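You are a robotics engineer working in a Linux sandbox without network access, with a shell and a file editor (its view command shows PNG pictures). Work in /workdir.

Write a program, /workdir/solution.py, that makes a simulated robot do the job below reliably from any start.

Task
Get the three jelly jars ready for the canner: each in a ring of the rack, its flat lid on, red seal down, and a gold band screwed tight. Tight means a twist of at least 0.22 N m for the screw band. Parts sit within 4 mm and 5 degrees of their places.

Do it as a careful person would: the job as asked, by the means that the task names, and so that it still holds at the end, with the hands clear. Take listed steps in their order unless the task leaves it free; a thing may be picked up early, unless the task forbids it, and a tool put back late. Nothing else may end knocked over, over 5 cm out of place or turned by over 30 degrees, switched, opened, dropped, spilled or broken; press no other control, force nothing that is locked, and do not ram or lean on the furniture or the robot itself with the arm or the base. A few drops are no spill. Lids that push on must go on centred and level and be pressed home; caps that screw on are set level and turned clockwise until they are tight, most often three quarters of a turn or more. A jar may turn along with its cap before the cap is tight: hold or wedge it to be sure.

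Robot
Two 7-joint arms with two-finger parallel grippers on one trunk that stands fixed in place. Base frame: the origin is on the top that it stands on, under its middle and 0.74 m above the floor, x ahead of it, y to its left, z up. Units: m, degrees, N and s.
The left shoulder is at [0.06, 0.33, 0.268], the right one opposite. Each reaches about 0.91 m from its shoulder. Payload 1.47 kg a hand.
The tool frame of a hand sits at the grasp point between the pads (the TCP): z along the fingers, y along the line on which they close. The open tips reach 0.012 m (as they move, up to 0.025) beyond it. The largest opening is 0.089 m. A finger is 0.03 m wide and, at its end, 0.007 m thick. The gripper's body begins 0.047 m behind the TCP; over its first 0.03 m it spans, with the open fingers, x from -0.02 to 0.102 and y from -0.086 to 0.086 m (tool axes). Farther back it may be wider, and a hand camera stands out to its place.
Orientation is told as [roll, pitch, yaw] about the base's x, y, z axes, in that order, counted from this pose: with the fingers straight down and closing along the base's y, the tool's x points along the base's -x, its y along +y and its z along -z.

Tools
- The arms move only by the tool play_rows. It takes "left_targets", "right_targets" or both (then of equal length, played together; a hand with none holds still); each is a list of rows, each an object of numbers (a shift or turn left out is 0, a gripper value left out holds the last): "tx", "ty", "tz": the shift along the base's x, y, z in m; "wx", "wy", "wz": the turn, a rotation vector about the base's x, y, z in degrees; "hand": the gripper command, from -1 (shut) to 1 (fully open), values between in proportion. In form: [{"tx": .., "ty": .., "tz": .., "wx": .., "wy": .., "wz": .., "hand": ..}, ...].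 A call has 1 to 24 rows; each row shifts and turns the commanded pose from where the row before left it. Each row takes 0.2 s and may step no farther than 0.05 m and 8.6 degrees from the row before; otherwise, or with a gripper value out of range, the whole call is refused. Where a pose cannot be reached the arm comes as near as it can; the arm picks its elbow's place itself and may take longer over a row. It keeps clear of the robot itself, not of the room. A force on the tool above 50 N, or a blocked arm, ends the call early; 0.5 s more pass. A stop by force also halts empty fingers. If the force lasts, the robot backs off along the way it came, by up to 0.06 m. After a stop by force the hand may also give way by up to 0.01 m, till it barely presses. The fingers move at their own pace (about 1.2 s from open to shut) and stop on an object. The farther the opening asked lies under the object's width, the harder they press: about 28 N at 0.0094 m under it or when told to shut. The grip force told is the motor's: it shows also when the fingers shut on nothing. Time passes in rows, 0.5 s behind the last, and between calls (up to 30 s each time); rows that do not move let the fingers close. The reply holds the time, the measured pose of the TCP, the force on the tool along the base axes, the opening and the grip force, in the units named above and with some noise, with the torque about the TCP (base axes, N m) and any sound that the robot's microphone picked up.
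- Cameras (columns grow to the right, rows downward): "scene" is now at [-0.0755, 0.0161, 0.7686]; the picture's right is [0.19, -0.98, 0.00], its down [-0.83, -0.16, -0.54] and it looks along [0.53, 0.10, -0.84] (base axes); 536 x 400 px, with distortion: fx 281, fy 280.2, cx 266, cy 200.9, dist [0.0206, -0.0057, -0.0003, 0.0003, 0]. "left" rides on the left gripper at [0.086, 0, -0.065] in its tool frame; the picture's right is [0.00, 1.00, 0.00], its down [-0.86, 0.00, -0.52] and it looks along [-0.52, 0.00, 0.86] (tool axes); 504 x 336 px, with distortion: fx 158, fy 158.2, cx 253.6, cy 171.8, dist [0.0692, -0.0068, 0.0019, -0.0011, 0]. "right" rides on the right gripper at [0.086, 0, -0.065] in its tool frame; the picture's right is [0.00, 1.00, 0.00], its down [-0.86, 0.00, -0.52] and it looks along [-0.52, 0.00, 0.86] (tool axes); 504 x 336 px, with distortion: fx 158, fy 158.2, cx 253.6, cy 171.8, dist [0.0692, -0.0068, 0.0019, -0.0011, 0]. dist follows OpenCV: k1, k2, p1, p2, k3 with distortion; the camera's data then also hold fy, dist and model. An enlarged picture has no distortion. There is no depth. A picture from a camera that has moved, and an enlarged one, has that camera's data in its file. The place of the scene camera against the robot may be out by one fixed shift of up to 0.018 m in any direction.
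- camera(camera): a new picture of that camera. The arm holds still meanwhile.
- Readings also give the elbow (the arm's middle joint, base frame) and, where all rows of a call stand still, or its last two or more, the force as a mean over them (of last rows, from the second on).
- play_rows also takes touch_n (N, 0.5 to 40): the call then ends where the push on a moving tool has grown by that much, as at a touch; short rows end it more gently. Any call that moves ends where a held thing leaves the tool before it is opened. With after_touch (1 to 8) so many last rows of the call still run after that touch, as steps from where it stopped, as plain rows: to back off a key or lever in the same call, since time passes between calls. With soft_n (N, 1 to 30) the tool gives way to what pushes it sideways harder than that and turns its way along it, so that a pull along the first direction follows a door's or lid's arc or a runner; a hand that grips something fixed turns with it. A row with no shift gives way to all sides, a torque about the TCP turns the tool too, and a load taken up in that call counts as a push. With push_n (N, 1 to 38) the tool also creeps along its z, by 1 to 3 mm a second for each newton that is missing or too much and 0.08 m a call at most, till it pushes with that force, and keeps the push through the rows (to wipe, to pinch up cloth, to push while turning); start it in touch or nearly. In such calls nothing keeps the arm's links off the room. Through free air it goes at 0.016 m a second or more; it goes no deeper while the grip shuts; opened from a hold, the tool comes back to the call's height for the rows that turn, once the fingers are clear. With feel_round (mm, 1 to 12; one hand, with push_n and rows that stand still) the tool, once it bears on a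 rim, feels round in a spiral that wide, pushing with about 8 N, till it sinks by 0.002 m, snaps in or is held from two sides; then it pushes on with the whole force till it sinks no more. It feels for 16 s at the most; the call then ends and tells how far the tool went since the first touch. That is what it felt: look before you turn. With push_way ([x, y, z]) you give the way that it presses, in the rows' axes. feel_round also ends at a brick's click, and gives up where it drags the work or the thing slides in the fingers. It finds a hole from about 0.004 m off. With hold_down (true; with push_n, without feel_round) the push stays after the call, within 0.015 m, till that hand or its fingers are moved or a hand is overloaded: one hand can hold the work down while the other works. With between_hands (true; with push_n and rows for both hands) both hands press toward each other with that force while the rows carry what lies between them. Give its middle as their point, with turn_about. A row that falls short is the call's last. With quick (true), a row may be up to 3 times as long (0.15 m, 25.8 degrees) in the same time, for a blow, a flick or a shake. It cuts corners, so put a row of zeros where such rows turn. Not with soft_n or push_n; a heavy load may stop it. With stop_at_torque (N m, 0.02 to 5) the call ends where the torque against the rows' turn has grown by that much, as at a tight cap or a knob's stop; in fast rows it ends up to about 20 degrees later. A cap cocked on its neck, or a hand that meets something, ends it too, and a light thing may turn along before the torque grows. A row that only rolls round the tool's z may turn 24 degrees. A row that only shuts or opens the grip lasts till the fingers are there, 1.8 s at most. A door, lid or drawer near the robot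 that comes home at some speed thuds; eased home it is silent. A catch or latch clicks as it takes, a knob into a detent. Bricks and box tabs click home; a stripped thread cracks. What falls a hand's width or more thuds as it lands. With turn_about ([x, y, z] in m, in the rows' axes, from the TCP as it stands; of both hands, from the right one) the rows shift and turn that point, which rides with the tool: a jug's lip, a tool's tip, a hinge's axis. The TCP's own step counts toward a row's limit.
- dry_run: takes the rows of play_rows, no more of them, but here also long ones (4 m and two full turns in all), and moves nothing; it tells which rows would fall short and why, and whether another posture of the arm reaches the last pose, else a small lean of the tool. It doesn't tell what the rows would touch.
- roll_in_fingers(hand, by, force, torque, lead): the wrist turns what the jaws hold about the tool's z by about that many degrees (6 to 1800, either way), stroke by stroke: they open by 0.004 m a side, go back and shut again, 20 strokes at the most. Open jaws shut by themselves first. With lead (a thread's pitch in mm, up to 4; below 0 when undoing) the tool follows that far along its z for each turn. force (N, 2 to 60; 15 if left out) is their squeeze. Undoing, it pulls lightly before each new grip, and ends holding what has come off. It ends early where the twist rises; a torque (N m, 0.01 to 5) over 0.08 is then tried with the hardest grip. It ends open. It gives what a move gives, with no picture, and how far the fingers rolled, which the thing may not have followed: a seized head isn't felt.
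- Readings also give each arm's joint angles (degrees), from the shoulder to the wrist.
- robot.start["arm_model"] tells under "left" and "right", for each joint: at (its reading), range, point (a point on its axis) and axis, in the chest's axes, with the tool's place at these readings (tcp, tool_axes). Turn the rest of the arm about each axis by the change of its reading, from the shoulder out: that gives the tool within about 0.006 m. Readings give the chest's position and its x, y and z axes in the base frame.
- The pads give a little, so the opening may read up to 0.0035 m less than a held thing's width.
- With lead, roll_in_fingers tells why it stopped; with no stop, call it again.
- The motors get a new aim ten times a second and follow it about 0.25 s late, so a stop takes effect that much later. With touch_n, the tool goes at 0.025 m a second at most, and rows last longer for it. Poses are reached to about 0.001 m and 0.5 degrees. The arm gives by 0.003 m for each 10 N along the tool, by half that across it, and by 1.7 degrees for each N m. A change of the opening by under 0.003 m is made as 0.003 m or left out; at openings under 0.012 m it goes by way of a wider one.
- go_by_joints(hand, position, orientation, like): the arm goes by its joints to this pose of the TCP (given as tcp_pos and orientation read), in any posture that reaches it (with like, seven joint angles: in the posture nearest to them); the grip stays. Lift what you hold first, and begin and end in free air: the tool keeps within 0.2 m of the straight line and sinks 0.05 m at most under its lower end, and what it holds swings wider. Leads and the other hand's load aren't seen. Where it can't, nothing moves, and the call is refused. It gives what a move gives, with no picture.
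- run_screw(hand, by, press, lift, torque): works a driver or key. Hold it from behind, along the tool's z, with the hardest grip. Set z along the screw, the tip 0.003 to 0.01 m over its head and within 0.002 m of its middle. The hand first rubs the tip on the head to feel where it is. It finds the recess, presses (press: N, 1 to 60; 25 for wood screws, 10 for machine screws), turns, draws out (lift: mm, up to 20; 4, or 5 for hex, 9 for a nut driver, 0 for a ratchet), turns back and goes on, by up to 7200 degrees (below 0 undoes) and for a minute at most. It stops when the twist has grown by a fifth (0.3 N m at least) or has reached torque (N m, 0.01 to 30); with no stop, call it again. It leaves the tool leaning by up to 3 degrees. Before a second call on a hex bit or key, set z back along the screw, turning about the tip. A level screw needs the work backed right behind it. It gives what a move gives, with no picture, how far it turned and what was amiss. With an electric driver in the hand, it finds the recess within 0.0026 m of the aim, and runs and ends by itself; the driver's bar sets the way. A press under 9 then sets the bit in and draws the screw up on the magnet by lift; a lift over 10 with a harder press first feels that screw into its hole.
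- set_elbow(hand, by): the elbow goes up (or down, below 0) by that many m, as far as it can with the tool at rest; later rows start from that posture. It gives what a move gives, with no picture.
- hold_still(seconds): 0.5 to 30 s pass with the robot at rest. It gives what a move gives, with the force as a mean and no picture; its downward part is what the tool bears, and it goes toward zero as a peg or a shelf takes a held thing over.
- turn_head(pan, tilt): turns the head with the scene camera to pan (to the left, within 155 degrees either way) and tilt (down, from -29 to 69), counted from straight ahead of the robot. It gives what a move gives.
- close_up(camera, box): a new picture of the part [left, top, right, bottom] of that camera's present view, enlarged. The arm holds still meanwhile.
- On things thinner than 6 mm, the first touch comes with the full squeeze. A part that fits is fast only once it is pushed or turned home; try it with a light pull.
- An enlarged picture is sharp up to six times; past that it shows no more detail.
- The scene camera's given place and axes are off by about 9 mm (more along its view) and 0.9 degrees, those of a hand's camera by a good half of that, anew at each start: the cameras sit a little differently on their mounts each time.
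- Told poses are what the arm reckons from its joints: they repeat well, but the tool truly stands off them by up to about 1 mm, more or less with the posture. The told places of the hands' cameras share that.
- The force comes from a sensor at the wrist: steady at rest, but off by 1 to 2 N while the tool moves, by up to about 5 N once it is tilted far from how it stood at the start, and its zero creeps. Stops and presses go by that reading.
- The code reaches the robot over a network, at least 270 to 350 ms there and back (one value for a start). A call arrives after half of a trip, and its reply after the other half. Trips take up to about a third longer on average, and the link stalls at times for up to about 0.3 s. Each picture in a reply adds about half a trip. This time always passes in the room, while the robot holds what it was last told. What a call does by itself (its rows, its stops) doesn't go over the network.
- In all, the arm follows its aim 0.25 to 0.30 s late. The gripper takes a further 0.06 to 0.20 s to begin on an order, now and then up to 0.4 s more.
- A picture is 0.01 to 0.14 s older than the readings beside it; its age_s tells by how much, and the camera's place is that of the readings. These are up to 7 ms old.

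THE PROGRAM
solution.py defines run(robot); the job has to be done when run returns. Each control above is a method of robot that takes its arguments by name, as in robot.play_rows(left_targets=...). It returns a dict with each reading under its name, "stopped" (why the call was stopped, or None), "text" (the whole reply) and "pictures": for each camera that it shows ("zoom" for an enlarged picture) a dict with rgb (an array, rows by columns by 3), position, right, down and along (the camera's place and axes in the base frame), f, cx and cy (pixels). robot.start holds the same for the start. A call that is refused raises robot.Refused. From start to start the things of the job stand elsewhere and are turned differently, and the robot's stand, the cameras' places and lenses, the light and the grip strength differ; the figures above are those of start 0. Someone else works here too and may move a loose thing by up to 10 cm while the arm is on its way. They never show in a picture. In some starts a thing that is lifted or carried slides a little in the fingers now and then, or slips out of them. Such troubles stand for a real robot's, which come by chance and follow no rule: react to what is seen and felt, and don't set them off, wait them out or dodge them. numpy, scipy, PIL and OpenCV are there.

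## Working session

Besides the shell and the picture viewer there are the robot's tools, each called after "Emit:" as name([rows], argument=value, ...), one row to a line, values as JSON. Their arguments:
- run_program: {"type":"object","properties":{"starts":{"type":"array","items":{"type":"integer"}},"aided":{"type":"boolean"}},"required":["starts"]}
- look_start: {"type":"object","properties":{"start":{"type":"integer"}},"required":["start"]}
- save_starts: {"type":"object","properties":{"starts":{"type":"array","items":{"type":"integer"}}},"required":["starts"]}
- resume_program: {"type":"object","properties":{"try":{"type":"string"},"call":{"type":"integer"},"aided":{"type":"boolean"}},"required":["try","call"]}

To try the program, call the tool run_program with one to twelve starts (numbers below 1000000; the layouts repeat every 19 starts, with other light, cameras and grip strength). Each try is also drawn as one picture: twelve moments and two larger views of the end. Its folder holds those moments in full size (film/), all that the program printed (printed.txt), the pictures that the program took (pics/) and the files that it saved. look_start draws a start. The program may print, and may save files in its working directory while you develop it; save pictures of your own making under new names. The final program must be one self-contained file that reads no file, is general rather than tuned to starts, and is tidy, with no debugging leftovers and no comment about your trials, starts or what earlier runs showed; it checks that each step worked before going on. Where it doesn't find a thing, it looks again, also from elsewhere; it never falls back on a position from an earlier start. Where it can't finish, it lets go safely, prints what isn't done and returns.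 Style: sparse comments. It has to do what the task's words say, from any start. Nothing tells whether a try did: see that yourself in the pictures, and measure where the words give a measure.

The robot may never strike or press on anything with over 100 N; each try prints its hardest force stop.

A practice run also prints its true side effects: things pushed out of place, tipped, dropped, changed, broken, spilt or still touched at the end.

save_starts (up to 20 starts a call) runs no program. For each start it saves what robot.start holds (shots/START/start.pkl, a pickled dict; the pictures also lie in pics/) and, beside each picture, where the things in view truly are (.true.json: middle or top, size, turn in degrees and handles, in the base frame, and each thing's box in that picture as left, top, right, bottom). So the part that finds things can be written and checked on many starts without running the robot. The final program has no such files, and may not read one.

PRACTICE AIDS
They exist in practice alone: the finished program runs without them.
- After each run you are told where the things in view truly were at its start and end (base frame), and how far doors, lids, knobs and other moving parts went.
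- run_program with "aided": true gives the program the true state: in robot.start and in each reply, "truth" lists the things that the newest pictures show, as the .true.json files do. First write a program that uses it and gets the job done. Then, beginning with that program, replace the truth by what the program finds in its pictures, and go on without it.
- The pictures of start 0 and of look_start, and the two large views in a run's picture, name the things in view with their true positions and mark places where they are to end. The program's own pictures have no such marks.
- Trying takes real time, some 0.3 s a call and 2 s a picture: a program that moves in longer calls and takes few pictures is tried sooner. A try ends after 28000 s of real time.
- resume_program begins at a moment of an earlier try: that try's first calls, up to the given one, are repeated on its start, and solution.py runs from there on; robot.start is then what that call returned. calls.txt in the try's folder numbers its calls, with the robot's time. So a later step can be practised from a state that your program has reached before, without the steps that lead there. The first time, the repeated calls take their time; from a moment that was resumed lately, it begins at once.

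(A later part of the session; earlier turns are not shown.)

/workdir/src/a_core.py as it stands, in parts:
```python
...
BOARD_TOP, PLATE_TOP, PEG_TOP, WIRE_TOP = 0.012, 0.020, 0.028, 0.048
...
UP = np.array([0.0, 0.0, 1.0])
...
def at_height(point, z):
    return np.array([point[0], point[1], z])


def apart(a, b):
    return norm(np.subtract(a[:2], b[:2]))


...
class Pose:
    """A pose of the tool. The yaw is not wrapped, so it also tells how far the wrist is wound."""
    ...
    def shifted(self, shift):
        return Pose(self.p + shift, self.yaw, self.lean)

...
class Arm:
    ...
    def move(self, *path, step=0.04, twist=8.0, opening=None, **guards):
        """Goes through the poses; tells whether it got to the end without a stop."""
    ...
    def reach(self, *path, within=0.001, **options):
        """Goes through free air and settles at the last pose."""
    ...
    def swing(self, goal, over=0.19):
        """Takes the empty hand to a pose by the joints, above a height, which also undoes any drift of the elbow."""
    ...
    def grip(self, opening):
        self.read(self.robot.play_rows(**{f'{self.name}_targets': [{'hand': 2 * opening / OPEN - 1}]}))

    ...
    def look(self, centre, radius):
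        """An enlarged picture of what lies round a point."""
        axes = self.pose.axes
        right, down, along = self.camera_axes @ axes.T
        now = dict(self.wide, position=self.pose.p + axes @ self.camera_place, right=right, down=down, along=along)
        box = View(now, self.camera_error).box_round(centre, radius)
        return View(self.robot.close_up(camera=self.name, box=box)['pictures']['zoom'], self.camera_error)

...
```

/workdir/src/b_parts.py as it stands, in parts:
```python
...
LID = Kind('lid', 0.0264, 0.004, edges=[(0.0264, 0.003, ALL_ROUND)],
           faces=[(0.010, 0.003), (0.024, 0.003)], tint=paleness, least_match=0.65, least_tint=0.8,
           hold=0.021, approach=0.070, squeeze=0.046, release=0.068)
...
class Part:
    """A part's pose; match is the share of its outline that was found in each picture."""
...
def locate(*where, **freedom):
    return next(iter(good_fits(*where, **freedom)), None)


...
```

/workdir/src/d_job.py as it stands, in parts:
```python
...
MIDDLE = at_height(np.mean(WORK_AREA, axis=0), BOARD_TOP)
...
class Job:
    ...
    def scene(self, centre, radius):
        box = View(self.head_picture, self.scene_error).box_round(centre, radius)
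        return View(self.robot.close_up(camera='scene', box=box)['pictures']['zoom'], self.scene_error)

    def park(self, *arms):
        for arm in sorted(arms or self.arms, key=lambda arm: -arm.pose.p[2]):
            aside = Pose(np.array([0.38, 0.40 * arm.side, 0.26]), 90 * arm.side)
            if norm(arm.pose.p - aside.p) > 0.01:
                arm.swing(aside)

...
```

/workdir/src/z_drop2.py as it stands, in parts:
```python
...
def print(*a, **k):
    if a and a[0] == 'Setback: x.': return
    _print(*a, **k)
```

```bash
cd /workdir; sed -n 330,611p src/d_job.py; cat src/z_dbg.py src/z_stop.py src/y_stop.py src/z_drop2.py
```

```text
        return part

    def carry(self, arm, kind, goal, over):
        """Takes the held part up to a height and over a goal, and tells where it is then."""
        pose = self.pose_for(arm, Part(kind, goal), kind.release, arm.pose.yaw)
        arm.travel(Pose(at_height(pose.p, over + kind.hold), pose.yaw), over + kind.hold, step=0.02)
        if not arm.holds(kind):
            raise Trouble(f'a {kind.name} slipped out of the fingers')
        return self.in_hand(arm, kind)

    @staticmethod
    def lower(arm, part, to):
        """Lowers the held part until it touches, a little past a height at most; tells how far above it that was."""
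        hanging = arm.pose.p[2] - part.foot[2]
        if arm.move(Pose(at_height(arm.pose.p, to + hanging - 0.008), arm.pose.yaw, arm.pose.lean),
                    step=0.003, touch_n=4 if part.kind is JAR else 2):
            raise Trouble(f'nothing took the weight of a {part.kind.name}')
        return arm.pose.p[2] - hanging - to

    @staticmethod
    def let_go(arm, kind):
        arm.grip(kind.release)
        arm.carrying = None
        arm.reach(arm.pose.raised_to(CRUISE), within=0.005)

    def set_down(self, arm, kind):
        """Puts the held part on a free place of the board."""
        spot = self.free_spot(arm.pose.p)
        crowded = self.in_the_way(arm.pose.p, spot) or apart(arm.pose.p, self.rack.centre) < PLATE_RADIUS + 0.03
        held = self.carry(arm, kind, spot, JAR_TOP + 0.014 if crowded else PEG_TOP + 0.025)
        self.lower(arm, held, BOARD_TOP)
        self.let_go(arm, kind)
        return Part(kind, spot)

    def deliver(self, arm, kind, goal):
        """Sets the held part in its place. It is let go only once it has sunk to where it belongs."""
        low_way = kind is JAR and not self.in_the_way(arm.pose.p, goal)
        held = self.carry(arm, kind, goal, WIRE_TOP + 0.019 if low_way else JAR_TOP + 0.014)
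        allowed = {JAR: 0.012, LID: 0.007, BAND: 0.004}[kind]
        for nudge in [np.zeros(3)] * 2 + [0.0015 * heading(angle) for angle in (0, 120, 240, 60, 180, 300)]:
            lean = arm.pose.lean - held.lean * (norm(held.lean) > 2)
            swung = turn(lean - arm.pose.lean) @ (held.foot - arm.pose.p)
            hover = Pose(at_height(goal + nudge - swung, arm.pose.p[2]), arm.pose.yaw, lean)
            if norm(hover.p - arm.pose.p) > 0.0008 or norm(lean - arm.pose.lean) > 1:
                arm.reach(hover)
            if self.lower(arm, Part(kind, arm.pose.p + swung), goal[2]) < allowed:
                return self.let_go(arm, kind)
            arm.reach(arm.pose.shifted(0.008 * UP), within=0.002)
            held = self.in_hand(arm, kind)
        raise Trouble(f'a {kind.name} does not go into its place')

    def turn_over(self, giver, kind):
        """The other hand takes the held part from the opposite side and sets it down."""
        taker, meeting = self.arms[giver is self.left], at_height(MIDDLE, 0.28)

        def facing(arm, yaw, deeper):
            place = meeting + (kind.hold - kind.height / 2 - deeper) * arm.side * heading(90)
            return Pose(place, yaw * arm.side, -90 * arm.side * heading(0))

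        giver.swing(facing(giver, 210, 0), over=meeting[2])
        giver.reach(facing(giver, 210, 0))
        if not giver.holds(kind):
            raise Trouble(f'a {kind.name} slipped out of the fingers')
        taker.swing(facing(taker, 120, -0.1), over=meeting[2])
        taker.close_in(facing(taker, 120, 0.003), kind.approach)
        taker.take(kind)
        giver.back_off()
        self.park(giver)
        taker.swing(Pose(meeting + 0.1 * taker.side * heading(90), 120 * taker.side), over=meeting[2])
        self.set_down(taker, kind)

    def move_stray(self, arm, kind, grasp, goal):
        arm.close_in(grasp, kind.approach)
        arm.take(kind)
        arm.travel(goal.shifted(0.03 * UP), 0.18, step=0.02, twist=6, within=0.002)
        self.lower(arm, Part(JAR, at_height(goal.p, BOARD_TOP + 0.04)), BOARD_TOP)
        arm.back_off()
        self.park()

    def rescue(self):
        """Stands a stray jar on a free place, if the jars do not add up. One that has no room waits for the others."""
        upright = [part for part in self.loose if part.kind is JAR and not self.misses(part)
                   and apart(part.foot, self.rack.centre) > PLATE_RADIUS + 0.02]
        if len(upright) >= sum(not seat.done for seat in self.seats):
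            return
        for _ in range(3):
            if (jar := self.find_stray(upright)) is None:
                return
            self.loose = upright + [part for part in self.loose if part.kind is not JAR]
            spot = self.free_spot(jar.foot)
            ways = list(islice(self.ways_to_move(jar, spot), 0 if upright and self.retries > 2 else 1 + self.retries // 2))
            if ways:
                stands, *way = ways[-1]
                self.move_stray(*way)
            else:
                stands, spot = False, at_height(jar.above(JAR.height / 2), BOARD_TOP)
            self.loose.append(Part(JAR, spot))
            self.missed = [] if stands else [spot]
            if stands or not ways:
                return

    def recover(self):
        """Gets both hands clear and sets down whatever is still held."""
        for arm in sorted(self.arms, key=lambda arm: (arm.carrying is not None, norm(arm.pose.lean))):
            if arm.carrying and arm.holds(arm.carrying):
                with suppress(*self.mishaps):
                    self.set_down(arm, arm.carrying)
            if arm.carrying and arm.pinching:
                lowest = Pose(at_height(arm.pose.p, BOARD_TOP + 0.012), arm.pose.yaw, arm.pose.lean)
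                arm.move(lowest, step=0.01, touch_n=3)
            arm.back_off()

    # The steps of the job

    def sits_right(self, seat, top):
        """Whether the topmost part at a seat is in its place; notes where the jar's axis is."""
        if top.kind is LID and seat.done is JAR:
            seat.lid_offset = at_height(top.foot - self.place_of(seat) - seat.jar_offset, 0)
        elif top.kind is not BAND or norm(top.lean) < 5:
            seat.jar_offset = at_height(top.foot - self.place_of(seat) - seat.lid_offset * (top.kind is LID), 0)
        if top.kind is JAR:
            return norm(seat.jar_offset) < 0.004 and abs(top.foot[2] - PLATE_TOP) < 0.005
        if top.kind is LID:
            return norm(seat.lid_offset) < 0.002 and norm(top.lean) < 3 and top.foot[2] < LID_FOOT + 0.002
        return norm(seat.jar_offset) < 0.005 and norm(top.lean) < 5 and top.foot[2] < LOOSE_BAND_FOOT + 0.003

    def check(self, arm, seat):
        """Looks at a seat, notes how far its jar has come and tells what is on top, in its place or not."""
        top = self.inspect(arm, seat)
        if top is None and seat.done:
            raise Trouble('the top of a jar cannot be made out')
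        if seat.threaded and not (top.kind is BAND and self.sits_right(seat, top)):
            raise Trouble('a band does not sit right on its thread')
        if top:
            seat.done = top.kind if self.sits_right(seat, top) else below(top.kind)
        return top

    def serve(self, kind, seat, part):
        """Brings a loose part to a seat; one that lies askew there is taken up and set anew."""
        arm = self.arm_for(part.foot if part else self.place_of(seat))
        top = self.check(arm, seat)
        for _ in range(3):
            if seat.done is not below(kind):
                break
            if top and top.kind is kind:
                part = self.fetch(arm, top, [top])
            elif part is None:
                raise Trouble(f'no loose {kind.name} can be found')
            else:
                levels = [BOARD_TOP, 0] + [PEG_TOP] * (kind is LID)
                guesses = [pose for way_up in kind.ways_up for pose in resting_poses(way_up, part.foot, levels, ANY_LEAN)]
                part = self.fetch(arm, part, guesses)
            if part.kind is not kind:
                self.turn_over(arm, kind)
                raise Trouble(f'a {kind.name} had to be turned over')
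            if kind is BAND and norm(part.lean) > 4:
                part = self.set_down(arm, kind)
                self.fetch(arm, part, [part])
            aim = {JAR: self.place_of(seat), LID: self.axis_of(seat), BAND: self.axis_of(seat) + 0.7 * seat.lid_offset}[kind]
            self.deliver(arm, kind, at_height(aim, FOOT_IN_RACK[kind]))
            top, part = self.check(arm, seat), None
        if not seat.has(kind):
            raise Trouble(f'a {kind.name} is not in its place')
        if kind is BAND:
            self.run_down(arm, seat)

    def run_down(self, arm, seat):
        """Turns a band clockwise under a light push until it has sunk onto the lid."""
        low, high = arm.yaw_range
        for stroke in range(6):
            guess = Part(BAND, at_height(self.axis_of(seat), LOOSE_BAND_FOOT - 0.002))
            above = Pose(at_height(guess.foot, 0.15), high)
            arm.swing(above, over=0.165)
            arm.reach(above, opening=BAND.release, within=0.002)
            band = locate(arm.look(guess.face, 0.05), [guess], 0.005, rise=0.005)
            if band is None or norm(band.lean) > 5:
                raise Trouble('a band does not lie level on its jar')
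            seat.jar_offset = at_height(band.foot - self.place_of(seat), 0)
            if stroke >= 2 and band.foot[2] < SEATED_BAND_FOOT + 0.0015:
                return
            grasp = Pose(band.foot + BAND.hold * UP, high)
            if not arm.move(grasp.raised_to(0.14), grasp, step=0.01, touch_n=4):
                raise Trouble('the fingers met something beside a band')
            unloaded = arm.force
            arm.grip(BAND.squeeze)
            seat.threaded = True
            for yaw in high - (high - low) * np.array([0.05, 0.25, 0.5, 0.75, 1]):
                give = at_height(arm.force - unloaded, 0) * GIVE
                arm.move(Pose(arm.pose.p + give, yaw), twist=15, push_n=7)
            self.let_go(arm, BAND)
        raise Trouble('a band does not run down its thread')

    def tighten(self, seat):
        """One hand holds the jar from its side while the other, leaning away from it, turns the band tight."""
        outward = bearing(self.place_of(seat) - self.rack.centre)
        holder, turner = self.arms if 5 < outward < 165 else self.arms[::-1]
        way = wrap(outward + np.clip(wrap(90 * holder.side - outward), -65, 65))
        self.park(turner)
        band = self.check(holder, seat)
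        if seat.done is not BAND:
            raise Trouble('a band is not in its place')
        if band.foot[2] > SEATED_BAND_FOOT + 0.0015 or self.retries:
            self.run_down(holder, seat)
        axis, across = self.axis_of(seat), heading(way + 90)

        def leaning(tips, yaw, lean):
            pose = Pose(tips, yaw, lean * across)
            return pose.shifted(-tip_reach(2 * JAR.radius) * pose.axes[:, 2])

        def twist():
            return turner.torque[2] + np.cross(turner.pose.p - axis, turner.force)[2]

        holder.close_in(leaning(at_height(axis, 0.063) - 0.003 * heading(way), way + 180 * holder.side, 55), 0.074)
        holder.grip(0)
        if not holder.holds(JAR):
            raise Trouble('the fingers missed a jar')
        first = leaning(at_height(axis, JAR_TOP - 0.007), way + 180 * holder.side + 360 * turner.side, -30).turned(10, axis)
        turner.close_in(first, 0.070)
        for _ in range(10):
            unloaded = twist()
            turner.grip(0)
            peak = 0
            while turner.holds(BAND) and turner.pose.yaw > first.yaw - 20 and peak < TIGHT:
                if not turner.move(turner.pose.turned(-1.5, axis)):
                    raise Trouble(f'the turning hand was stopped: {turner.stopped}')
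                peak = max(peak, twist() - unloaded)
            turner.grip(0.070)
            if peak > 0.85 * TIGHT:
                break
            turner.reach(first, within=0.002)
        turner.back_off()
        holder.back_off()
        self.park()
        if peak <= 0.85 * TIGHT:
            raise Trouble('a band does not get tight')
        self.check(holder, seat)
        seat.tight = True

    def step(self, seats):
        """Does the next thing: all jars first, then all lids, then all bands, then the tightening."""
        self.seat = seats[0]
        if self.board is None:
            self.get_bearings()
        for kind in STACK[1:]:
            lacking = [seat for seat in seats if not seat.has(kind)]
            if lacking:
                self.seat = lacking[0]
                self.survey()
                if kind is JAR:
                    self.rescue()
                self.look_around(kind)
                self.seat, part = self.next_pair(kind, lacking)
                return self.serve(kind, self.seat, part)
        self.tighten(self.seat)

    def work(self):
        while seats := [seat for seat in self.seats if not seat.tight and seat.failures < MOST_FAILURES]:
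            try:
                self.step(seats)
                self.retries = 0
            except self.mishaps as trouble:
                print(f'Setback: {trouble}.')
                self.retries += 1
                self.seat.failures += 1
                self.recover()
        with suppress(*self.mishaps):
            self.park()

    def left_to_do(self):
        for seat in self.seats:
            if not seat.has(BAND):
                lacking = ', '.join(kind.name for kind in STACK[1:] if not seat.has(kind))
                yield f'ring {seat.number + 1} still needs: {lacking}'
            elif not seat.tight:
                yield f'the band in ring {seat.number + 1} may not be tight'


def run(robot):
    job = Job(robot)
    job.work()
    undone = '; '.join(job.left_to_do())
    print(f'Not done: {undone}.' if undone else 'All three jars are in the rack with their lids on and their bands tight.')
import pickle as _pickle, sys as _sys, traceback as _tb
def _fmt(v):
    if isinstance(v, Part): return f"<{v.kind.name}{'' if v.kind in STACK else '^'} {(v.foot*1000).round(1).tolist()} lean{v.lean[:2].round(1).tolist()} m{v.match:.2f}>"
    if isinstance(v, Pose): return f"<pose {(v.p*1000).round(1).tolist()} yaw{v.yaw:.0f} lean{v.lean[:2].round().tolist()}>"
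    if isinstance(v, (list, tuple)): return '[' + ' '.join(map(_fmt, v)) + ']'
    if isinstance(v, (Arm, Kind)): return v.name
    if isinstance(v, Seat): return f"seat{v.number}"
    if isinstance(v, np.ndarray): return str(v.round(4).tolist())
    if isinstance(v, float): return f"{v:.4f}"
    if isinstance(v, View): return 'view'
    return str(v)
class _Spy:
    def __init__(s, robot):
        s._r = robot; s.start = robot.start; s.Refused = robot.Refused; s.n = 0; s.log = []; s.truth = robot.start.get('truth', []); s.state = {}
        s.trace = open('trace.txt', 'w')
    def note(s, *a):
        print('   #', *a, file=s.trace, flush=True)
    def __getattr__(s, name):
        f = getattr(s._r, name)
        def call(**kw):
            who = []; fr = _sys._getframe(1)
            while fr and fr.f_code.co_name != 'work':
                if not fr.f_code.co_name.startswith(('_w', '<')): who.append(fr.f_code.co_name)
                fr = fr.f_back
            r = f(**kw); s.n += 1
            s.truth = r.get('truth', s.truth)
            if 'left_tcp_pos' in r: s.state = {k: v for k, v in r.items() if k not in ('pictures', 'text', 'truth')}
            e = dict(n=s.n, name=name, who=who[:5], kw={k: v for k, v in kw.items() if 'targets' not in k}, state=s.state, truth=s.truth)
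            for k, p in r.get('pictures', {}).items():
                e.setdefault('pics', {})[k] = {a: b for a, b in p.items() if a != 'rgb'}
            if 'camera' in kw and JOB: e['error'] = JOB[0].scene_error if kw['camera'] == 'scene' else getattr(JOB[0], kw['camera']).camera_error
            s.log.append(e)
            h = kw.get('hand') or ('left' if 'left_targets' in kw else 'right' if 'right_targets' in kw else None)
            line = f"{s.n} {name} {'<'.join(who[:4])} {e['kw'] if name not in ('go_by_joints', 'close_up') else ''}"
            if h:
                extra = [l for l in r['text'].split('\n') if not l.startswith(('left_', 'right_', 'chest', 'head', 'clock', 'stopped')) and 'allow a turn' not in l]
                line += f" t{r['clock']} {h[0]} {r[h+'_tcp_pos']} {r[h+'_orientation']} F{r[h+'_force']} T{r[h+'_wrist_torque']} w{r[h+'_grip_width']} g{r[h+'_gripper_force']} q{[round(v) for v in r[h+'_joint angles']]} {(r['stopped'] or '')[:90]} {extra or ''}"
                near = [t for t in s.truth if t['name'] in ('jelly jar', 'flat lid', 'screw band') and apart(t['centre'], r[h+'_tcp_pos']) < 0.03]
                if near: line += '\n        ' + ' | '.join(f"{t['name'].split()[1]} {t['centre']} y{t['yaw']} t{t['tilt']}" for t in near)
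            print(line, file=s.trace, flush=True)
            return r
        return call
JOB = []
def _watch(name, show=None):
    f = Job.__dict__[name]; static = isinstance(f, staticmethod); f = f.__func__ if static else f
    def _w(*a, **k):
        if not static and not JOB: JOB.append(a[0])
        try:
            r = f(*a, **k)
        except Trouble as e:
            SPY.note(name, 'TROUBLE', e); raise
        SPY.note(name, *[_fmt(v) for v in a[1 - static:] if isinstance(v, (Arm, Kind, Seat))], '->', _fmt(show(a[0]) if show else r))
        return r
    setattr(Job, name, staticmethod(_w) if static else _w)
for _n in ('park', 'turn_over', 'inspect', 'in_hand', 'pose_for', 'lower', 'check', 'sits_right', 'next_pair', 'fetch', 'deliver', 'set_down', 'run_down', 'tighten', 'recover', 'serve', 'find_stray', 'rescue'):
    _watch(_n)
_good_fits = good_fits
def good_fits(*a, **k):
    r = _good_fits(*a, **k); other = [p for p in r if p.kind is not r[0].kind]
    SPY.note('fits', _fmt(r[:1] + other[:1])); return r
_watch('note_loose', lambda j: j.loose)
_watch('get_bearings', lambda j: [j.rack.centre, j.rack.angle, j.board.centre, j.board.half, j.scene_error, j.left.camera_error, j.right.camera_error])
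def _plain(v):
    if isinstance(v, Kind): return ('K', v.name)
    if isinstance(v, (Part, Seat, Rack, Board, Pose)): return ('O', type(v).__name__, {k: _plain(x) for k, x in v.__dict__.items()})
    if isinstance(v, list): return [_plain(x) for x in v]
    if isinstance(v, dict): return {k: (('Z', x.shape) if k == 'rgb' else _plain(x)) for k, x in v.items()}
    return v
def _rich(v):
    if isinstance(v, tuple) and v and isinstance(v[0], str):
        if v[0] == 'K': return {k.name: k for k in STACK[1:]}[v[1]]
        if v[0] == 'Z': return np.zeros(v[1], np.uint8)
        o = object.__new__(globals()[v[1]]); o.__dict__.update({k: _rich(x) for k, x in v[2].items()}); return o
    if isinstance(v, list): return [_rich(x) for x in v]
    if isinstance(v, dict): return {k: _rich(x) for k, x in v.items()}
    return v
STATES = {}
_step = Job.step
def _wstep(self, seats):
    STATES[SPY.n] = [_plain({k: v for k, v in o.__dict__.items() if k not in ('robot', 'arms', 'left', 'right', 'seat', 'mishaps')}) for o in (self, *self.arms)]
    SPY.note('STEP at call', SPY.n, [(s.done and s.done.name, s.tight) for s in self.seats])
    return _step(self, seats)
Job.step = _wstep
if 'RESUME' in globals():
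    def _init(self, robot):
        import base64
        n, (j, l, r) = _pickle.loads(base64.b64decode(RESUME)); SPY.n = n
        self.__dict__.update(_rich(j)); self.robot = robot; self.mishaps = (Trouble, robot.Refused)
        self.arms = self.left, self.right = object.__new__(Arm), object.__new__(Arm)
        for a, d in zip(self.arms, (l, r)): a.__dict__.update(_rich(d)); a.robot = robot
    Job.__init__ = _init
_run = run
def run(robot):
    global SPY
    SPY = _Spy(robot)
    try:
        _run(SPY)
    except Exception:
        _tb.print_exc(); print(_tb.format_exc()[-600:])
    finally:
        _pickle.dump(SPY.log, open('log.pkl', 'wb')); _pickle.dump(STATES, open('states.pkl', 'wb'))
_step2 = Job.step
def _stopper(self, seats):
    if all(s.has(STOP_AT) for s in self.seats): raise KeyboardInterrupt
    return _step2(self, seats)
Job.step = _stopper
_run2 = run
def run(robot):
    with suppress(KeyboardInterrupt): _run2(robot)
STOP_AT = LID; DROP = ('lid',); SHARE = (0.05, 0.8); LEAN = (0, 12); SEED = 1
_carry = Job.carry
_drops = {}
def _dropper(self, arm, kind, goal, over):
    import random
    if 'rng' not in _drops: _drops['rng'] = random.Random(int(abs(self.scene_error[0]) * 1e7) + SEED)
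    rng = _drops['rng']; key = (kind.name, self.seat.number)
    if kind.name in DROP and key not in _drops and apart(goal, self.rack.centre) < 0.07:
        _drops[key] = 1
        before = [t['centre'] for t in SPY.truth if kind.name in t['name'] and apart(t['centre'], arm.pose.p) > 0.02]
        arm.reach(arm.pose.raised_to(over + kind.hold), step=0.02, within=0.003)
        share = rng.uniform(*SHARE); way = at_height(goal - arm.pose.p, 0)
        lean = rng.uniform(*LEAN) * heading(rng.uniform(0, 360))
        arm.reach(Pose(arm.pose.p + share * way - 0.02 * way / norm(way), arm.pose.yaw, lean), step=0.02, within=0.003)
        arm.move(arm.pose.shifted(0.04 * way / norm(way)), step=0.012, opening=0.075)
        arm.read(self.robot.hold_still(seconds=2)); arm.carrying = None
        self.park(); self.scene(MIDDLE, 0.36)
        t = [t for t in SPY.truth if kind.name in t['name'] and all(norm(np.subtract(t['centre'], u)) > 0.004 for u in before)]
        t = [(u['centre'], u['tilt']) for u in t if u['tilt'] or abs(u['centre'][2] - 0.1) > 0.008 and abs(u['centre'][2] - 0.03) > 0.001]
        print('drop', kind.name, *t, SPY.n)
        self.seat.failures -= 1
        raise Trouble('x')
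    return _carry(self, arm, kind, goal, over)
Job.carry = _dropper
_step3 = Job.step
def _giveup(self, seats):
    if self.retries > 5 or len(seats) < 3: print('GIVE UP'); raise KeyboardInterrupt
    return _step3(self, seats)
Job.step = _giveup
_print = print
def print(*a, **k):
    if a and a[0] == 'Setback: x.': return
    _print(*a, **k)
```

```bash
cd /workdir; cat t5.py; cat vis.py; cat plan.py; cat tr.sh; cat t.py; cat t3.py
```

```text
from vis import *
from multiprocessing import Pool
def do(run):
    D=load(run); out=[]
    G=[e for e in D if e['tag'].startswith('get_bearings')]
    if len(G)<10 or len(G)>12: return out
    rack=Rack(np.array([0.4,0.025,PLATE_TOP]),0); cast={}
    for cam in ('left','right','scene'):
        err=[e for e in D if e['cam']==cam][-1]['error']
        c=np.vstack([View(pic(e),err).sample((rack.centre+disc_of_shifts(0.08,0.004))[None])[0] for e in G if e['cam']==cam][:4 if cam!='scene' else 1])
        c=c[(c.max(1)<245)&(c.min(1)>40)]; cast[cam]=np.median(c/c.mean(1,keepdims=True),axis=0)
    for e in D:
        if not e['tag'].startswith(('fetch','inspect','run_down','views_from_head<survey')): continue
        v=vw(e)
        for t in e['truth']:
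            if t['name'] not in TN or t['tilt']>3: continue
            k=KN[TN[t['name']]]; p=Part(k,np.array(t['centre'])-k.height/2*UP)
            if e['cam']!='scene' and apart(t['centre'],tcp(e))>(0.09 if 'inspect' in e['tag'] and tcp(e)[2]>0.18 else 0.01): continue
            if any(u is not t and u['name'] in TN and apart(u['centre'],t['centre'])<0.01 and list(TN).index(u['name'])>list(TN).index(t['name']) for u in e['truth']): continue
            if not v.shows(p.rings(k.edges)).all() or (e['cam']=='scene' and t['centre'][2]>0.056): continue
            c=v.sample(p.rings(k.faces)[None]); b=np.minimum(c/cast[e['cam']],255)
            out.append((run[5:],e['n'],e['cam'],k.name,[f(x).mean() for x in (c,b) for f in (redness,paleness,goldness)],cast[e['cam']]))
    return out
with Pool(2) as P: R=sum(P.map(do,[r for r in sorted(glob.glob('runs/0[23]*')) if r[5:8] in ('022','029','030','032')],1),[])
C=np.array(list({(r[0],r[2]):r[5] for r in R}.values())); print(len(C),np.percentile(C,[0,5,50,95,100],axis=0))
for k in ('jar','lid','band'):
  for sc in (0,1):
    A=np.array([r[4] for r in R if r[3]==k and (r[2]=='scene')==sc]); print(k,'scene' if sc else 'hand',len(A)); print(np.percentile(A,[0,1,5,95,99,100],axis=0).T.round(2))
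import glob
for f in ['src/a_core.py']+sorted(glob.glob('src/[bc]_*.py')): exec(compile(open(f).read(),f,'exec'))
from data import *
RUNS=['runs/011_start0']+['runs/016_start%d'%k for k in (1,2,3,9,14,18)]
np.set_printoptions(suppress=True,linewidth=200,precision=4)
CAMS=pickle.load(open('cams.pkl','rb'))
TN={'jelly jar':'jar','flat lid':'lid','screw band':'band'}
HT={'jar':.08,'lid':.004,'band':.015}
def view_of(e): return View(pic(e),CAMS[e['run'],e['cam']] if e['cam']!='scene' else np.zeros(6))
def tcp(e): return np.array(e['state'][e['cam']+'_tcp_pos'])
def tool(e): return Rotation.from_euler('xyz',e['state'][e['cam']+'_orientation'],degrees=True).as_matrix()@FINGERS_DOWN
def subject(e):
    pass
    T=[t for t in e['truth'] if t['name'] in TN]
    t=min(T,key=lambda t:apart(t['centre'],tcp(e))+0.1*abs(t['centre'][2]-tcp(e)[2]+0.02))
    return TN[t['name']],t
KN={'jar':JAR,'lid':LID,'band':BAND}
def draw(v,parts,cols=((0,255,0),(255,0,255),(0,255,255))):
    im=v.rgb.copy()
    for p,c in zip(parts,cols):
        s,px,n=p.outline(v)
        for q in px: cv2.circle(im,(int(round(q[0]*8)),int(round(q[1]*8))),8,c,-1,cv2.LINE_AA,3)
    return im
def grid(reach,step,e1=(1,0,0),e2=(0,1,0)):
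    g=np.arange(-reach,reach+1e-9,step); a,b=np.meshgrid(g,g); m=np.hypot(a,b)<=reach*1.05
    return a[m][:,None]*np.array(e1)+b[m][:,None]*np.array(e2)
def vw(e): return View(pic(e),e.get('error',np.zeros(6)))
def true_rack(e):
    t=[t for t in e['truth'] if t['name']=='canning rack']
    return Rack(at_height(t[0]['centre'],PLATE_TOP),t[0]['yaw']-30) if t else None
import pickle,glob,time,sys
for f in ['a_core','b_parts','b_rack','b_toppled','d_job']: exec(compile(open(f'src/{f}.py').read(),f,'exec'))
z=open('src/z_dbg.py').read()
exec(z[z.index('def _fmt'):z.index('class _Spy')]); exec(z[z.index('def _rich'):z.index('STATES = {}')])
np.set_printoptions(suppress=True,linewidth=200,precision=4)
def job_at(run,n):
    j,l,r=pickle.load(open(run+'/states.pkl','rb'))[n]
    self=object.__new__(Job); self.__dict__.update(_rich(j))
    self.arms=self.left,self.right=object.__new__(Arm),object.__new__(Arm)
    for a,d in zip(self.arms,(l,r)): a.__dict__.update(_rich(d))
    return self
def lying(c,way,tilt=90):
    lean=tilt*heading(way+90); return Part(JAR,np.array(c)-0.04*turn(lean)[:,2],lean)
#!/bin/bash
# tr.sh run from to : trace lines, compact
sed -n "$2,$3p" $1/trace.txt | grep -v "# pose_for\|# park" | sed 's/ q\[[^]]*\]//; s/play_rows //; s/<serve.*{/ {/; s/<step//; s/, /,/g' | cut -c1-${4:-230}
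import vis,sys
from vis import *
from multiprocessing import Pool
exec(open('src/d_job.py').read(),vis.__dict__)
class J:
    def __init__(s,e):
        s.seats=[]
        for t in e['truth']:
            if t['name']=='jelly jar' and abs(t['centre'][2]-0.06)<0.002:
                st=vis.Seat(0,JAR); st.p=np.array(t['centre']); s.seats.append(st)
    def place_of(s,seat): return seat.p
def do(run):
    out=[]; D=[e for e in load(run) if e['tag'].startswith(('views_from_head<survey','views_from_hands'))]
    H=[e for e in D if 'hands' in e['tag']][:8]
    D=[e for e in D if 'head' in e['tag']]; D=D[:3]+D[-3:]+(D[9:12] if len(D)>15 else [])+(D[18:21] if len(D)>24 else [])+H
    for e in D:
        v=vw(e)
        T=[t for t in e['truth'] if t['name'] in TN]
        A=vis.Job.loose_parts(J(e),v,eval(sys.argv[2]))
        for k in (JAR,LID,BAND):
                name='new'
                P=best_of([p for p in A if p.kind is k],9,0.03)
                TT=[t for t in T if TN[t['name']]==k.name]
                def px(t): return v.project(np.array(t['centre'])+(k.edges[0][1]-k.height/2)*UP)
                def d(p,t): return apart(v.on_plane(px(t)[None],p.above(k.edges[0][1])[2])[0],p.above(k.edges[0][1]))
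                for t in TT:
                    if t["centre"][2]<0.056 and (t["tilt"]<40 or t["tilt"]>140) and v.shows(Part(k,np.array(t['centre'])-k.height/2*UP).rings([(k.radius+.003,k.edges[0][1])])).all():
                        m=[p.match for p in P if d(p,t)<0.012]
                        out.append((name,k.name,e['cam']=='scene','hit' if m else 'miss',run,e['n'],t['centre'],t['tilt'],max(m,default=0)))
                for p in P:
                    if all(d(p,t)>=0.012 for t in TT if t['centre'][2]<0.056): out.append((name,k.name,e['cam']=='scene','false',run,e['n'],p.foot.round(3),0,p.match))
    return out
with Pool(2) as P: R=sum(P.map(do,sorted(glob.glob(sys.argv[1]))),[])
from collections import Counter
for k,c in sorted(Counter(r[:4] for r in R).items()): print(k,c)
for r in R:
    if r[3]!='hit': print(r[1:4], r[4][5:], *r[5:8], round(r[8],2))
for k in ('jar','lid','band'):
    print(k,np.percentile([r[8] for r in R if r[1]==k and r[3]=='hit'],[0,2,10,50]).round(2))
print([(r[1],round(r[8],2)) for r in R if r[3]=='hit' and r[7]>90])
import vis,sys
from vis import *
from multiprocessing import Pool
exec(open('src/d_job.py').read(),vis.__dict__)
locate=lambda *a,**k: vis.Job.locate(None,*a,**k)
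def do(run):
    out=[]
    D=[e for e in load(run) if e['cam']!='scene' and (e['tag'].startswith('fetch') or e['tag'].startswith('_stats'))]
    for i,e in enumerate(D):
        if abs(tcp(e)[2]-0.16)>0.003: continue
        T=[t for t in e['truth'] if t['name'] in TN]
        if not T: continue
        t=min(T,key=lambda t:apart(t['centre'],tcp(e))); k=KN[TN[t['name']]]
        if k is JAR or apart(t['centre'],tcp(e))>0.03 or t['centre'][2]>0.06: continue
        e2=D[i+1] if i+1<len(D) and D[i+1]['n']<=e['n']+3 and tcp(D[i+1])[2]<0.15 else None
        v=vw(e); res=[]
        for side in (k,k.upside_down):
            g=resting_poses(side,tcp(e),[BOARD_TOP,0]+[PEG_TOP]*(k is LID),ANY_LEAN)
            p=locate(v,g,0.035,rise=0.006,tilt=8); q=None
            if p and e2: q=locate(vw(e2),[p],0.004,[v],rise=0.01,tilt=20)
            res.append((p,q))
        flipped=t['tilt']>90; p,q=res[flipped]; w=res[1-flipped]
        tilt=min(t['tilt'],180-t['tilt'])
        def err(p): return None if p is None else (round(p.match,2),round(apart(p.above(k.height/2),t['centre'])*1000,1),round((p.above(k.height/2)[2]-t['centre'][2])*1000,1),round(norm(p.lean)-tilt,1))
        out.append((run[5:],e['n'],k.name,t['tilt'],err(p),err(q) if e2 else '-',w[0] and round(w[0].match,2),w[1] and round(w[1].match,2)))
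    return out
with Pool(2) as P: R=sum(P.map(do,[r for a in sys.argv[1:] for r in sorted(glob.glob(a))],1),[])
pickle.dump(R,open('/tmp/R.pkl','wb'))
good=0
for r in R:
    r=eval(repr(r).replace('np.float64','').replace('np.float32',''))
    last=r[5] if r[5]!='-' else r[4]
    if last and last[0]>0.7 and r[4][0]>0.7 and last[1]<1.5 and abs(last[2])<1.5 and abs(last[3])<2.5 and not r[6] and r[3]<5: good+=1
    else: print(*r)
print(good,len(R))
```

```bash
cd /workdir; for s in 35 36 37 38 39 40; do echo == $s; cat runs/032_start$s/printed.txt | cut -c1-200; done
```

```text
== 35
Setback: nothing took the weight of a jar.
drop lid ([0.5, 0.094, 0.014], 180) 144
drop lid ([0.414, 0.161, 0.014], 0) 193
Setback: the fingers missed a lid.
Setback: the fingers missed a lid.
Setback: the fingers missed a lid.
Setback: the fingers missed a lid.
Setback: the fingers missed a lid.
Setback: the fingers missed a lid.
GIVE UP
== 36
Setback: the right arm was stopped: stopped in row 5 (right hand): the held thing left the tool; the commanded pose is now the measured one.
drop lid ([0.486, 0.026, 0.022], 0) 138
Setback: a lid is out of reach.
drop lid ([0.443, 0.217, 0.014], 0) 201
Setback: a lid is out of reach.
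Setback: a lid is out of reach.
Setback: a lid is out of reach.
Setback: a lid is out of reach.
Setback: a lid is out of reach.
Setback: a lid is out of reach.
GIVE UP
== 37
Setback: a lid is no longer where it was seen.
Setback: a lid is no longer where it was seen.
drop lid ([0.468, 0.179, 0.026], 32) ([0.431, 0.146, 0.014], 0) 148
Setback: a lid is no longer where it was seen.
Setback: a lid is no longer where it was seen.
Setback: a lid is out of reach.
GIVE UP
== 38
drop lid ([0.492, 0.135, 0.014], 180) 119
Setback: the fingers missed a lid.
drop lid ([0.43, 0.199, 0.014], 0) 187
Setback: the fingers missed a lid.
Setback: the fingers missed a lid.
Setback: the fingers missed a lid.
Setback: the fingers missed a lid.
Setback: the fingers missed a lid.
Setback: the fingers missed a lid.
GIVE UP
== 39
drop lid ([0.485, 0.11, 0.014], 0) 121
drop lid ([0.396, 0.129, 0.019], 14) 171
drop lid ([0.495, 0.113, 0.014], 0) 246
== 40
Setback: a jar is no longer where it was seen.
Setback: the right arm was stopped: stopped in row 11 (right hand): the held thing left the tool; the commanded pose is now the measured one.
Setback: the right arm was stopped: stopped in row 5 (right hand): the held thing left the tool; the commanded pose is now the measured one.
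drop lid ([0.378, 0.125, 0.019], 14) 169
Setback: the fingers missed a lid.
drop lid ([0.464, 0.274, 0.014], 0) 238
Setback: the fingers met something beside a lid.
Setback: the fingers met something beside a lid.
Setback: the fingers met something beside a lid.
Setback: the fingers met something beside a lid.
Setback: the fingers met something beside a lid.
Setback: the fingers met something beside a lid.
Setback: the fingers met something beside a lid.
GIVE UP
```

```bash
cd /workdir; n=$(grep -n "fingers missed a lid" runs/032_start35/trace.txt | head -1 | cut -d: -f1); ./tr.sh runs/032_start35 $((n-22)) $((n+4)) 260; echo; n=$(grep -n "fingers missed a lid" runs/032_start40/trace.txt | head -1 | cut -d: -f1); ./tr.sh runs/032_start40 $((n-18)) $((n+2)) 260
```

```text
   # inspect left seat0 -> <jar [426.3,69.1,20.7] lean[-0.0,-0.0] m0.90>
   # sits_right seat0 -> True
   # check left seat0 -> <jar [426.3,69.1,20.7] lean[-0.0,-0.0] m0.90>
235 move<reach<swing<fetch {} t433.5 l [0.4261,0.0699,0.1898] [-0.1,-0.4,-120.1] F[0.4,0.0,-0.3] T[0.02,0.07,0.0] w0.068 g0.2  
        jar [0.427,0.07,0.06] y-157.0 t0
236 go_by_joints swing<fetch<serve  t435.8 l [0.5004,0.0923,0.1897] [0.1,0.0,-175.2] F[0.6,0.3,0.0] T[-0.03,0.1,0.0] w0.068 g0.0  
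        lid [0.5,0.094,0.014] y111.0 t180
237 move<reach<travel<hover {} t437.2 l [0.499,0.0916,0.1601] [-0.1,0.1,-174.7] F[0.3,0.1,0.0] T[0.0,0.06,0.0] w0.0708 g0.1  
        lid [0.5,0.094,0.014] y111.0 t180
238 close_up look<fetch<serve 
   # fits [<lid^ [499.1,92.8,12.0] lean[0.5,-0.3] m0.92>]
239 move<reach<travel<hover {} t445.1 l [0.4998,0.0929,0.0563] [0.1,-0.1,55.1] F[0.4,0.1,-0.3] T[0.0,0.07,0.0] w0.0708 g0.0  
        lid [0.5,0.094,0.014] y111.0 t180
240 close_up look<fetch<serve 
   # fits [<lid^ [499.0,92.8,12.0] lean[-0.0,-0.4] m0.81>]
241 move<fetch {'touch_n': 4} t447.9 l [0.4988,0.0935,0.0329] [0.0,-0.1,55.1] F[0.4,-0.1,-0.1] T[0.04,0.06,0.0] w0.0708 g0.1  
        lid [0.5,0.094,0.014] y111.0 t180
242 grip<take<fetch {} t450.9 l [0.5018,0.0918,0.0383] [-0.8,0.0,55.1] F[0.6,0.2,2.1] T[-0.02,0.05,-0.01] w0.0404 g1.0 stopped in row 1 (left hand): the held thing left the tool; the commanded pose is now the  
        lid [0.503,0.092,0.014] y111.0 t180
   # fetch TROUBLE the fingers missed a lid
   # serve TROUBLE the fingers missed a lid
243 grip<back_off<recover {} t452.3 l [0.5012,0.092,0.0362] [-0.7,-0.1,55.1] F[0.2,0.1,-0.4] T[0.0,0.04,0.0] w0.0736 g0.1  
        lid [0.501,0.093,0.014] y111.0 t180
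244 move<back_off<recover {} t455.0 l [0.4995,0.0933,0.1599] [-0.7,-0.1,55.1] F[0.1,0.2,-0.3] T[-0.01,0.02,0.0] w0.0736 g0.0  

177 move<reach<swing<fetch {} t312.2 l [0.4255,-0.0184,0.1899] [0.1,0.0,-179.9] F[-0.8,0.3,0.1] T[-0.05,-0.12,0.0] w0.0752 g0.1  
        jar [0.428,-0.02,0.06] y-128.0 t0
178 go_by_joints swing<fetch<serve  t314.5 l [0.3779,0.1364,0.1902] [-0.1,-19.1,-89.8] F[-0.9,0.8,0.1] T[-0.09,-0.12,0.05] w0.0752 g0.1  
        lid [0.378,0.125,0.019] y174.0 t14
179 move<reach<travel<hover {} t316.1 l [0.3791,0.135,0.1592] [0.1,-18.8,-90.1] F[-0.7,0.9,0.3] T[-0.11,-0.09,0.04] w0.0704 g0.1  
        lid [0.378,0.125,0.019] y174.0 t14
180 close_up look<fetch<serve 
   # fits [<lid [376.6,125.2,16.5] lean[-13.8,-1.7] m0.92>]
181 move<reach<travel<hover {} t320.2 l [0.3765,0.1312,0.0614] [-0.6,-14.0,-80.3] F[-0.9,0.5,0.1] T[-0.07,-0.13,0.03] w0.0704 g0.1  
        lid [0.378,0.125,0.019] y174.0 t14
182 close_up look<fetch<serve 
   # fits [<lid [376.8,125.9,17.6] lean[-12.5,-2.3] m0.89>]
183 move<fetch {'touch_n': 4} t322.9 l [0.3757,0.1304,0.04] [0.0,-12.8,-79.9] F[-0.9,0.6,0.0] T[-0.09,-0.13,0.03] w0.0704 g0.1  
        lid [0.378,0.125,0.019] y174.0 t14
184 grip<take<fetch {} t328.8 l [0.3765,0.1305,0.0418] [0.2,-12.9,-79.8] F[-1.6,1.7,4.4] T[-0.08,-0.15,0.04] w0.0476 g2.7  
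        lid [0.379,0.125,0.02] y173.0 t17
   # fetch TROUBLE the fingers missed a lid
   # serve TROUBLE the fingers missed a lid
185 grip<back_off<recover {} t331.4 l [0.3764,0.1305,0.0426] [0.2,-12.9,-79.8] F[-0.6,0.8,0.0] T[-0.11,-0.09,0.02] w0.0743 g0.2  
```

```bash
cd /workdir; grep -n "STEP" runs/032_start35/trace.txt | tail -9; cat resume.py; cat src/z_flip.py; grep -n "flat lid" -A12 shots/0/pics/*scene.true.json 2>/dev/null | head -40; ls shots/0
```

```text
328:   # STEP at call 144 [('jar', False), ('jar', False), ('jar', False)]
392:   # STEP at call 169 [('jar', False), ('jar', False), ('lid', False)]
446:   # STEP at call 193 [('jar', False), ('jar', False), ('lid', False)]
512:   # STEP at call 219 [('jar', False), ('lid', False), ('lid', False)]
571:   # STEP at call 244 [('jar', False), ('lid', False), ('lid', False)]
630:   # STEP at call 269 [('jar', False), ('lid', False), ('lid', False)]
689:   # STEP at call 294 [('jar', False), ('lid', False), ('lid', False)]
748:   # STEP at call 319 [('jar', False), ('lid', False), ('lid', False)]
807:   # STEP at call 344 [('jar', False), ('lid', False), ('lid', False)]
import sys,pickle,base64
r,n=sys.argv[1],int(sys.argv[2]); S=pickle.load(open(r+'/states.pkl','rb'))
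open('src/y_res.py','w').write("RESUME = %r\n"%base64.b64encode(pickle.dumps((n,S[n]))))
_step4 = Job.step
def _stats(self, seats):
    import random
    if self.board is None: self.get_bearings()
    rng = random.Random(int(abs(self.scene_error[0]) * 1e7) + SEED)
    self.survey()
    todo = [p for p in self.loose if p.kind is LID][:1] + [p for p in self.loose if p.kind is BAND and norm(p.lean) < 1][:2]
    for k, part in enumerate(todo):
        kind, arm = part.kind, self.arm_for(part.foot)
        try:
            self.park()
            self.fetch(arm, part, resting_poses(kind, part.foot, [BOARD_TOP, 0] + [PEG_TOP] * (kind is LID)))
            part = self.turn_over(arm, kind); self.loose.append(part)
            c = part.foot; self.park(); arm = self.arm_for(c)
            for yaw in (70, 200):
                pose = Pose(at_height(c, CRUISE), yaw * arm.side)
                arm.swing(pose); arm.reach(pose, within=0.003); arm.look(c, 0.08)
                arm.reach(Pose(at_height(c, c[2] + 0.04 + kind.height), pose.yaw), within=0.003); arm.look(c + kind.height * UP, 0.055)
            print('flip', kind.name, c.round(3), [(t['centre'], t['tilt']) for t in SPY.truth if apart(t['centre'], c) < 0.03 and kind.name in t['name']], SPY.n)
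        except Trouble as e:
            print('skip', kind.name, e); self.recover()
    self.survey()
    raise KeyboardInterrupt
Job.step = _stats
_run2 = run
def run(robot):
    with suppress(KeyboardInterrupt): _run2(robot)
1:{"time_s": 0.0, "things": [{"name": "jelly jar", "centre": [0.537, -0.018, 0.052], "size": [0.058, 0.058, 0.08], "yaw": -171.0, "tilt": 0, "foot_top_z": [0.012, 0.092], "box": [306, 147, 327, 176]}, {"name": "flat lid", "centre": [0.485, 0.175, 0.03], "size": [0.053, 0.053, 0.004], "yaw": 90.0, "tilt": 0, "foot_top_z": [0.028, 0.032], "box": [246, 162, 262, 176]}, {"name": "jelly jar", "centre": [0.343, -0.17, 0.052], "size": [0.058, 0.058, 0.08], "yaw": -164.0, "tilt": 0, "foot_top_z": [0.012, 0.092], "box": [350, 207, 378, 237]}, {"name": "flat lid", "centre": [0.485, 0.243, 0.03], "size": [0.053, 0.053, 0.004], "yaw": 90.0, "tilt": 0, "foot_top_z": [0.028, 0.032], "box": [226, 160, 242, 172]}, {"name": "jelly jar", "centre": [0.497, -0.231, 0.052], "size": [0.058, 0.058, 0.08], "yaw": 101.0, "tilt": 0, "foot_top_z": [0.012, 0.092], "box": [371, 168, 399, 197]}, {"name": "flat lid", "centre": [0.485, 0.311, 0.03], "size": [0.053, 0.053, 0.004], "yaw": 90.0, "tilt": 0, "foot_top_z": [0.028, 0.032], "box": [205, 157, 222, 169]}, {"name": "screw band", "centre": [0.549, 0.097, 0.02], "size": [0.059, 0.059, 0.015], "yaw": -7.0, "tilt": 0, "foot_top_z": [0.012, 0.027], "box": [272, 153, 289, 168]}, {"name": "screw band", "centre": [0.385, 0.243, 0.02], "size": [0.059, 0.059, 0.015], "yaw": 90.0, "tilt": 0, "foot_top_z": [0.012, 0.027], "box": [216, 184, 235, 202]}, {"name": "screw band", "centre": [0.319, 0.348, 0.02], "size": [0.059, 0.059, 0.015], "yaw": -133.0, "tilt": 0, "foot_top_z": [0.012, 0.027], "box": [175, 195, 197, 214]}, {"name": "canning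 rack", "centre": [0.4, 0.025, 0.03], "size": [0.182, 0.182, 0.036], "yaw": 90.0, "tilt": 0, "foot_top_z": [0.012, 0.048], "box": [266, 177, 326, 227]}, {"name": "leaflet", "centre": [0.16, 0.028, 0.133], "size": [0.42, 0.193, 0.265], "yaw": 90.0, "tilt": 0, "foot_top_z": [0.0, 0.265], "box": [169, 232, 406, 335]}, {"name": "parts board", "centre": [0.43, 0.025, 0.014], "size": [0.66, 0.3, 0.028], "yaw": 90.0, "tilt": 0, "foot_top_z": [0.0, 0.028], "box": [180, 144, 410, 259]}]}
pics
start.pkl
```

```bash
cd /workdir; cat > src/z_exp.py <<'E'
def _exp(self, seats):
    arm = self.left
    def lid():
        self.scene(MIDDLE, 0.36)
        return [t for t in SPY.truth if t['name'] == 'flat lid' and t['centre'][2] < 0.05 and t['tilt'] > 90][0]
    self.park(); t = lid(); c = np.array(t['centre'])
    arm.swing(Pose(at_height(c, 0.16), 100))
    for name, pre, push, squeeze, lift in VARIANTS:
        arm.reach(Pose(at_height(c, 0.07), 100), opening=0.066)
        p = locate(arm.look(c, 0.05), [Part(LID.upside_down, at_height(c, BOARD_TOP))], 0.01); c = p.foot
        arm.reach(Pose(at_height(c, 0.042), 100), opening=pre)
        arm.move(Pose(at_height(c, 0.025), 100), step=0.002, touch_n=push)
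        z0, f0, w0 = arm.pose.p[2], arm.force, arm.width
        if lift: arm.move(arm.pose.shifted(lift * UP))
        z1, f1 = arm.pose.p[2], arm.force
        arm.grip(squeeze)
        r = (arm.pose.p[2], arm.force, arm.width, arm.pinching, arm.stopped)
        arm.move(arm.pose.shifted(0.02 * UP), step=0.004)
        arm.look(c, 0.05)
        t = [t for t in SPY.truth if t['name'] == 'flat lid' and apart(t['centre'], c) < 0.03]
        print(name, 'touch', round(z0, 4), f0, w0, 'then', round(z1, 4), f1[2], 'grip', r, 'lifted', arm.width, arm.pinching, [(u['centre'], u['tilt']) for u in t])
        if arm.pinching:
            arm.move(arm.pose.shifted(-0.025 * UP), step=0.003, touch_n=2)
        arm.grip(0.066)
        if t: c = np.array(t[0]['centre'])
    raise KeyboardInterrupt
Job.step = _exp
VARIANTS = [('A', 0.058, 2, 0.046, 0), ('B', 0.058, 2, 0.051, 0), ('C', 0.058, 10, 0.051, 0), ('D', 0.058, 10, 0.046, 0), ('E', 0.058, 2, 0.050, 0.001), ('F', 0.058, 20, 0.050, 0)]
_run2 = run
def run(robot):
    with suppress(KeyboardInterrupt): _run2(robot)
E
python3 resume.py runs/032_start35 219; ./build.sh a_core.py b_parts.py b_rack.py b_toppled.py d_job.py y_res.py z_dbg.py z_exp.py
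```

```text
(no output)
```

Emit:
resume_program(try="032_start35", call=219, aided=true)

```text
start 35: the program ran to its end; ended at 419 s after 10 calls; force stops 1, the hardest at 61 N; side effects: none; picture: runs/033_start35/film.png
truly, at the start (base frame, m): jelly jar middle [0.432, -0.249, 0.052], turned -25.0 degrees; flat lid middle [0.485, 0.175, 0.03], turned 90.0 degrees; jelly jar middle [0.284, -0.267, 0.052], turned 148.0 degrees; flat lid middle [0.485, 0.243, 0.03], turned 90.0 degrees; jelly jar middle [0.476, -0.137, 0.052], turned -157.0 degrees; flat lid middle [0.485, 0.311, 0.03], turned 90.0 degrees; screw band middle [0.579, 0.095, 0.02], turned -125.0 degrees; screw band middle [0.342, 0.301, 0.02], turned 63.0 degrees; screw band middle [0.451, 0.407, 0.008], turned -35.0 degrees; canning rack middle [0.4, 0.025, 0.03], turned 90.0 degrees; parts board middle [0.43, 0.025, 0.014], turned 90.0 degrees; leaflet middle [0.165, 0.014, 0.133], turned 90.0 degrees
truly, at the end (base frame, m): jelly jar middle [0.345, 0.023, 0.06], turned -24.0 degrees; flat lid middle [0.5, 0.094, 0.014], turned 111.0 degrees; jelly jar middle [0.424, -0.023, 0.06], turned 86.0 degrees; flat lid middle [0.424, -0.023, 0.1], turned -34.0 degrees; jelly jar middle [0.421, 0.07, 0.06], turned -155.0 degrees; flat lid middle [0.346, 0.023, 0.1], turned 41.0 degrees; screw band middle [0.579, 0.095, 0.02], turned -125.0 degrees; screw band middle [0.342, 0.301, 0.02], turned 63.0 degrees; screw band middle [0.451, 0.407, 0.008], turned -35.0 degrees; parts board middle [0.43, 0.025, 0.014], turned 90.0 degrees; canning rack middle [0.397, 0.024, 0.03], turned 91.0 degrees; leaflet middle [0.165, 0.014, 0.133], turned 90.0 degrees
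Setback: the left arm was stopped: stopped in row 2 (left hand): the force on the tool passed its limit at 61 N (the readings are from after the stop); the commanded pose is now the measured one.
Traceback (most recent call last):
  File "solution.py", line 1281, in work
    self.step(seats)
    ~~~~~~~~~^^^^^^^
  File "solution.py", line 1423, in _exp
    arm.reach(Pose(at_height(c, 0.042), 100), opening=pre)
    ~~~~~~~~~^^^^^^^^^^^^^^^^^^^^^^^^^^^^^^^^^^^^^^^^^^^^^
  File "solution.py", line 222, in reach
    raise Trouble(f'the {self.name} arm was stopped: {self.stopped}')
<run_path>.Trouble: the left arm was stopped: stopped in row 2 (left hand): the force on the tool passed its limit at 61 N (the readings are from after the stop); the commanded pose is now the measured one

During handling of the above exception, another exception occurred:

Traceback (most recent call last):
  File "solution.py", line 1406, in run
    _run(SPY)
    ~~~~^^^^^
  File "solution.py", line 1302, in run
    job.work()
    ~~~~~~~~^^
  File "solution.py", line 1286, in work
    self.seat.failures += 1
    ^^^^^^^^^
AttributeError: 'Job' object has no attribute 'seat'. Did you mean: 'seats'?
>.Trouble: the left arm was stopped: stopped in row 2 (left hand): the force on the tool passed its limit at 61 N (the readings are from after the stop); the commanded pose is now the measured one

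During handling of the above exception, another exception occurred:

Traceback (most recent call last):
  File "solution.py", line 1406, in run
    _run(SPY)
    ~~~~^^^^^
  File "solution.py", line 1302, in run
    job.work()
    ~~~~~~~~^^
  File "solution.py", line 1286, in work
    self.seat.failures += 1
    ^^^^^^^^^
AttributeError: 'Job' object has no attribute 'seat'. Did you mean: 'seats'?
```

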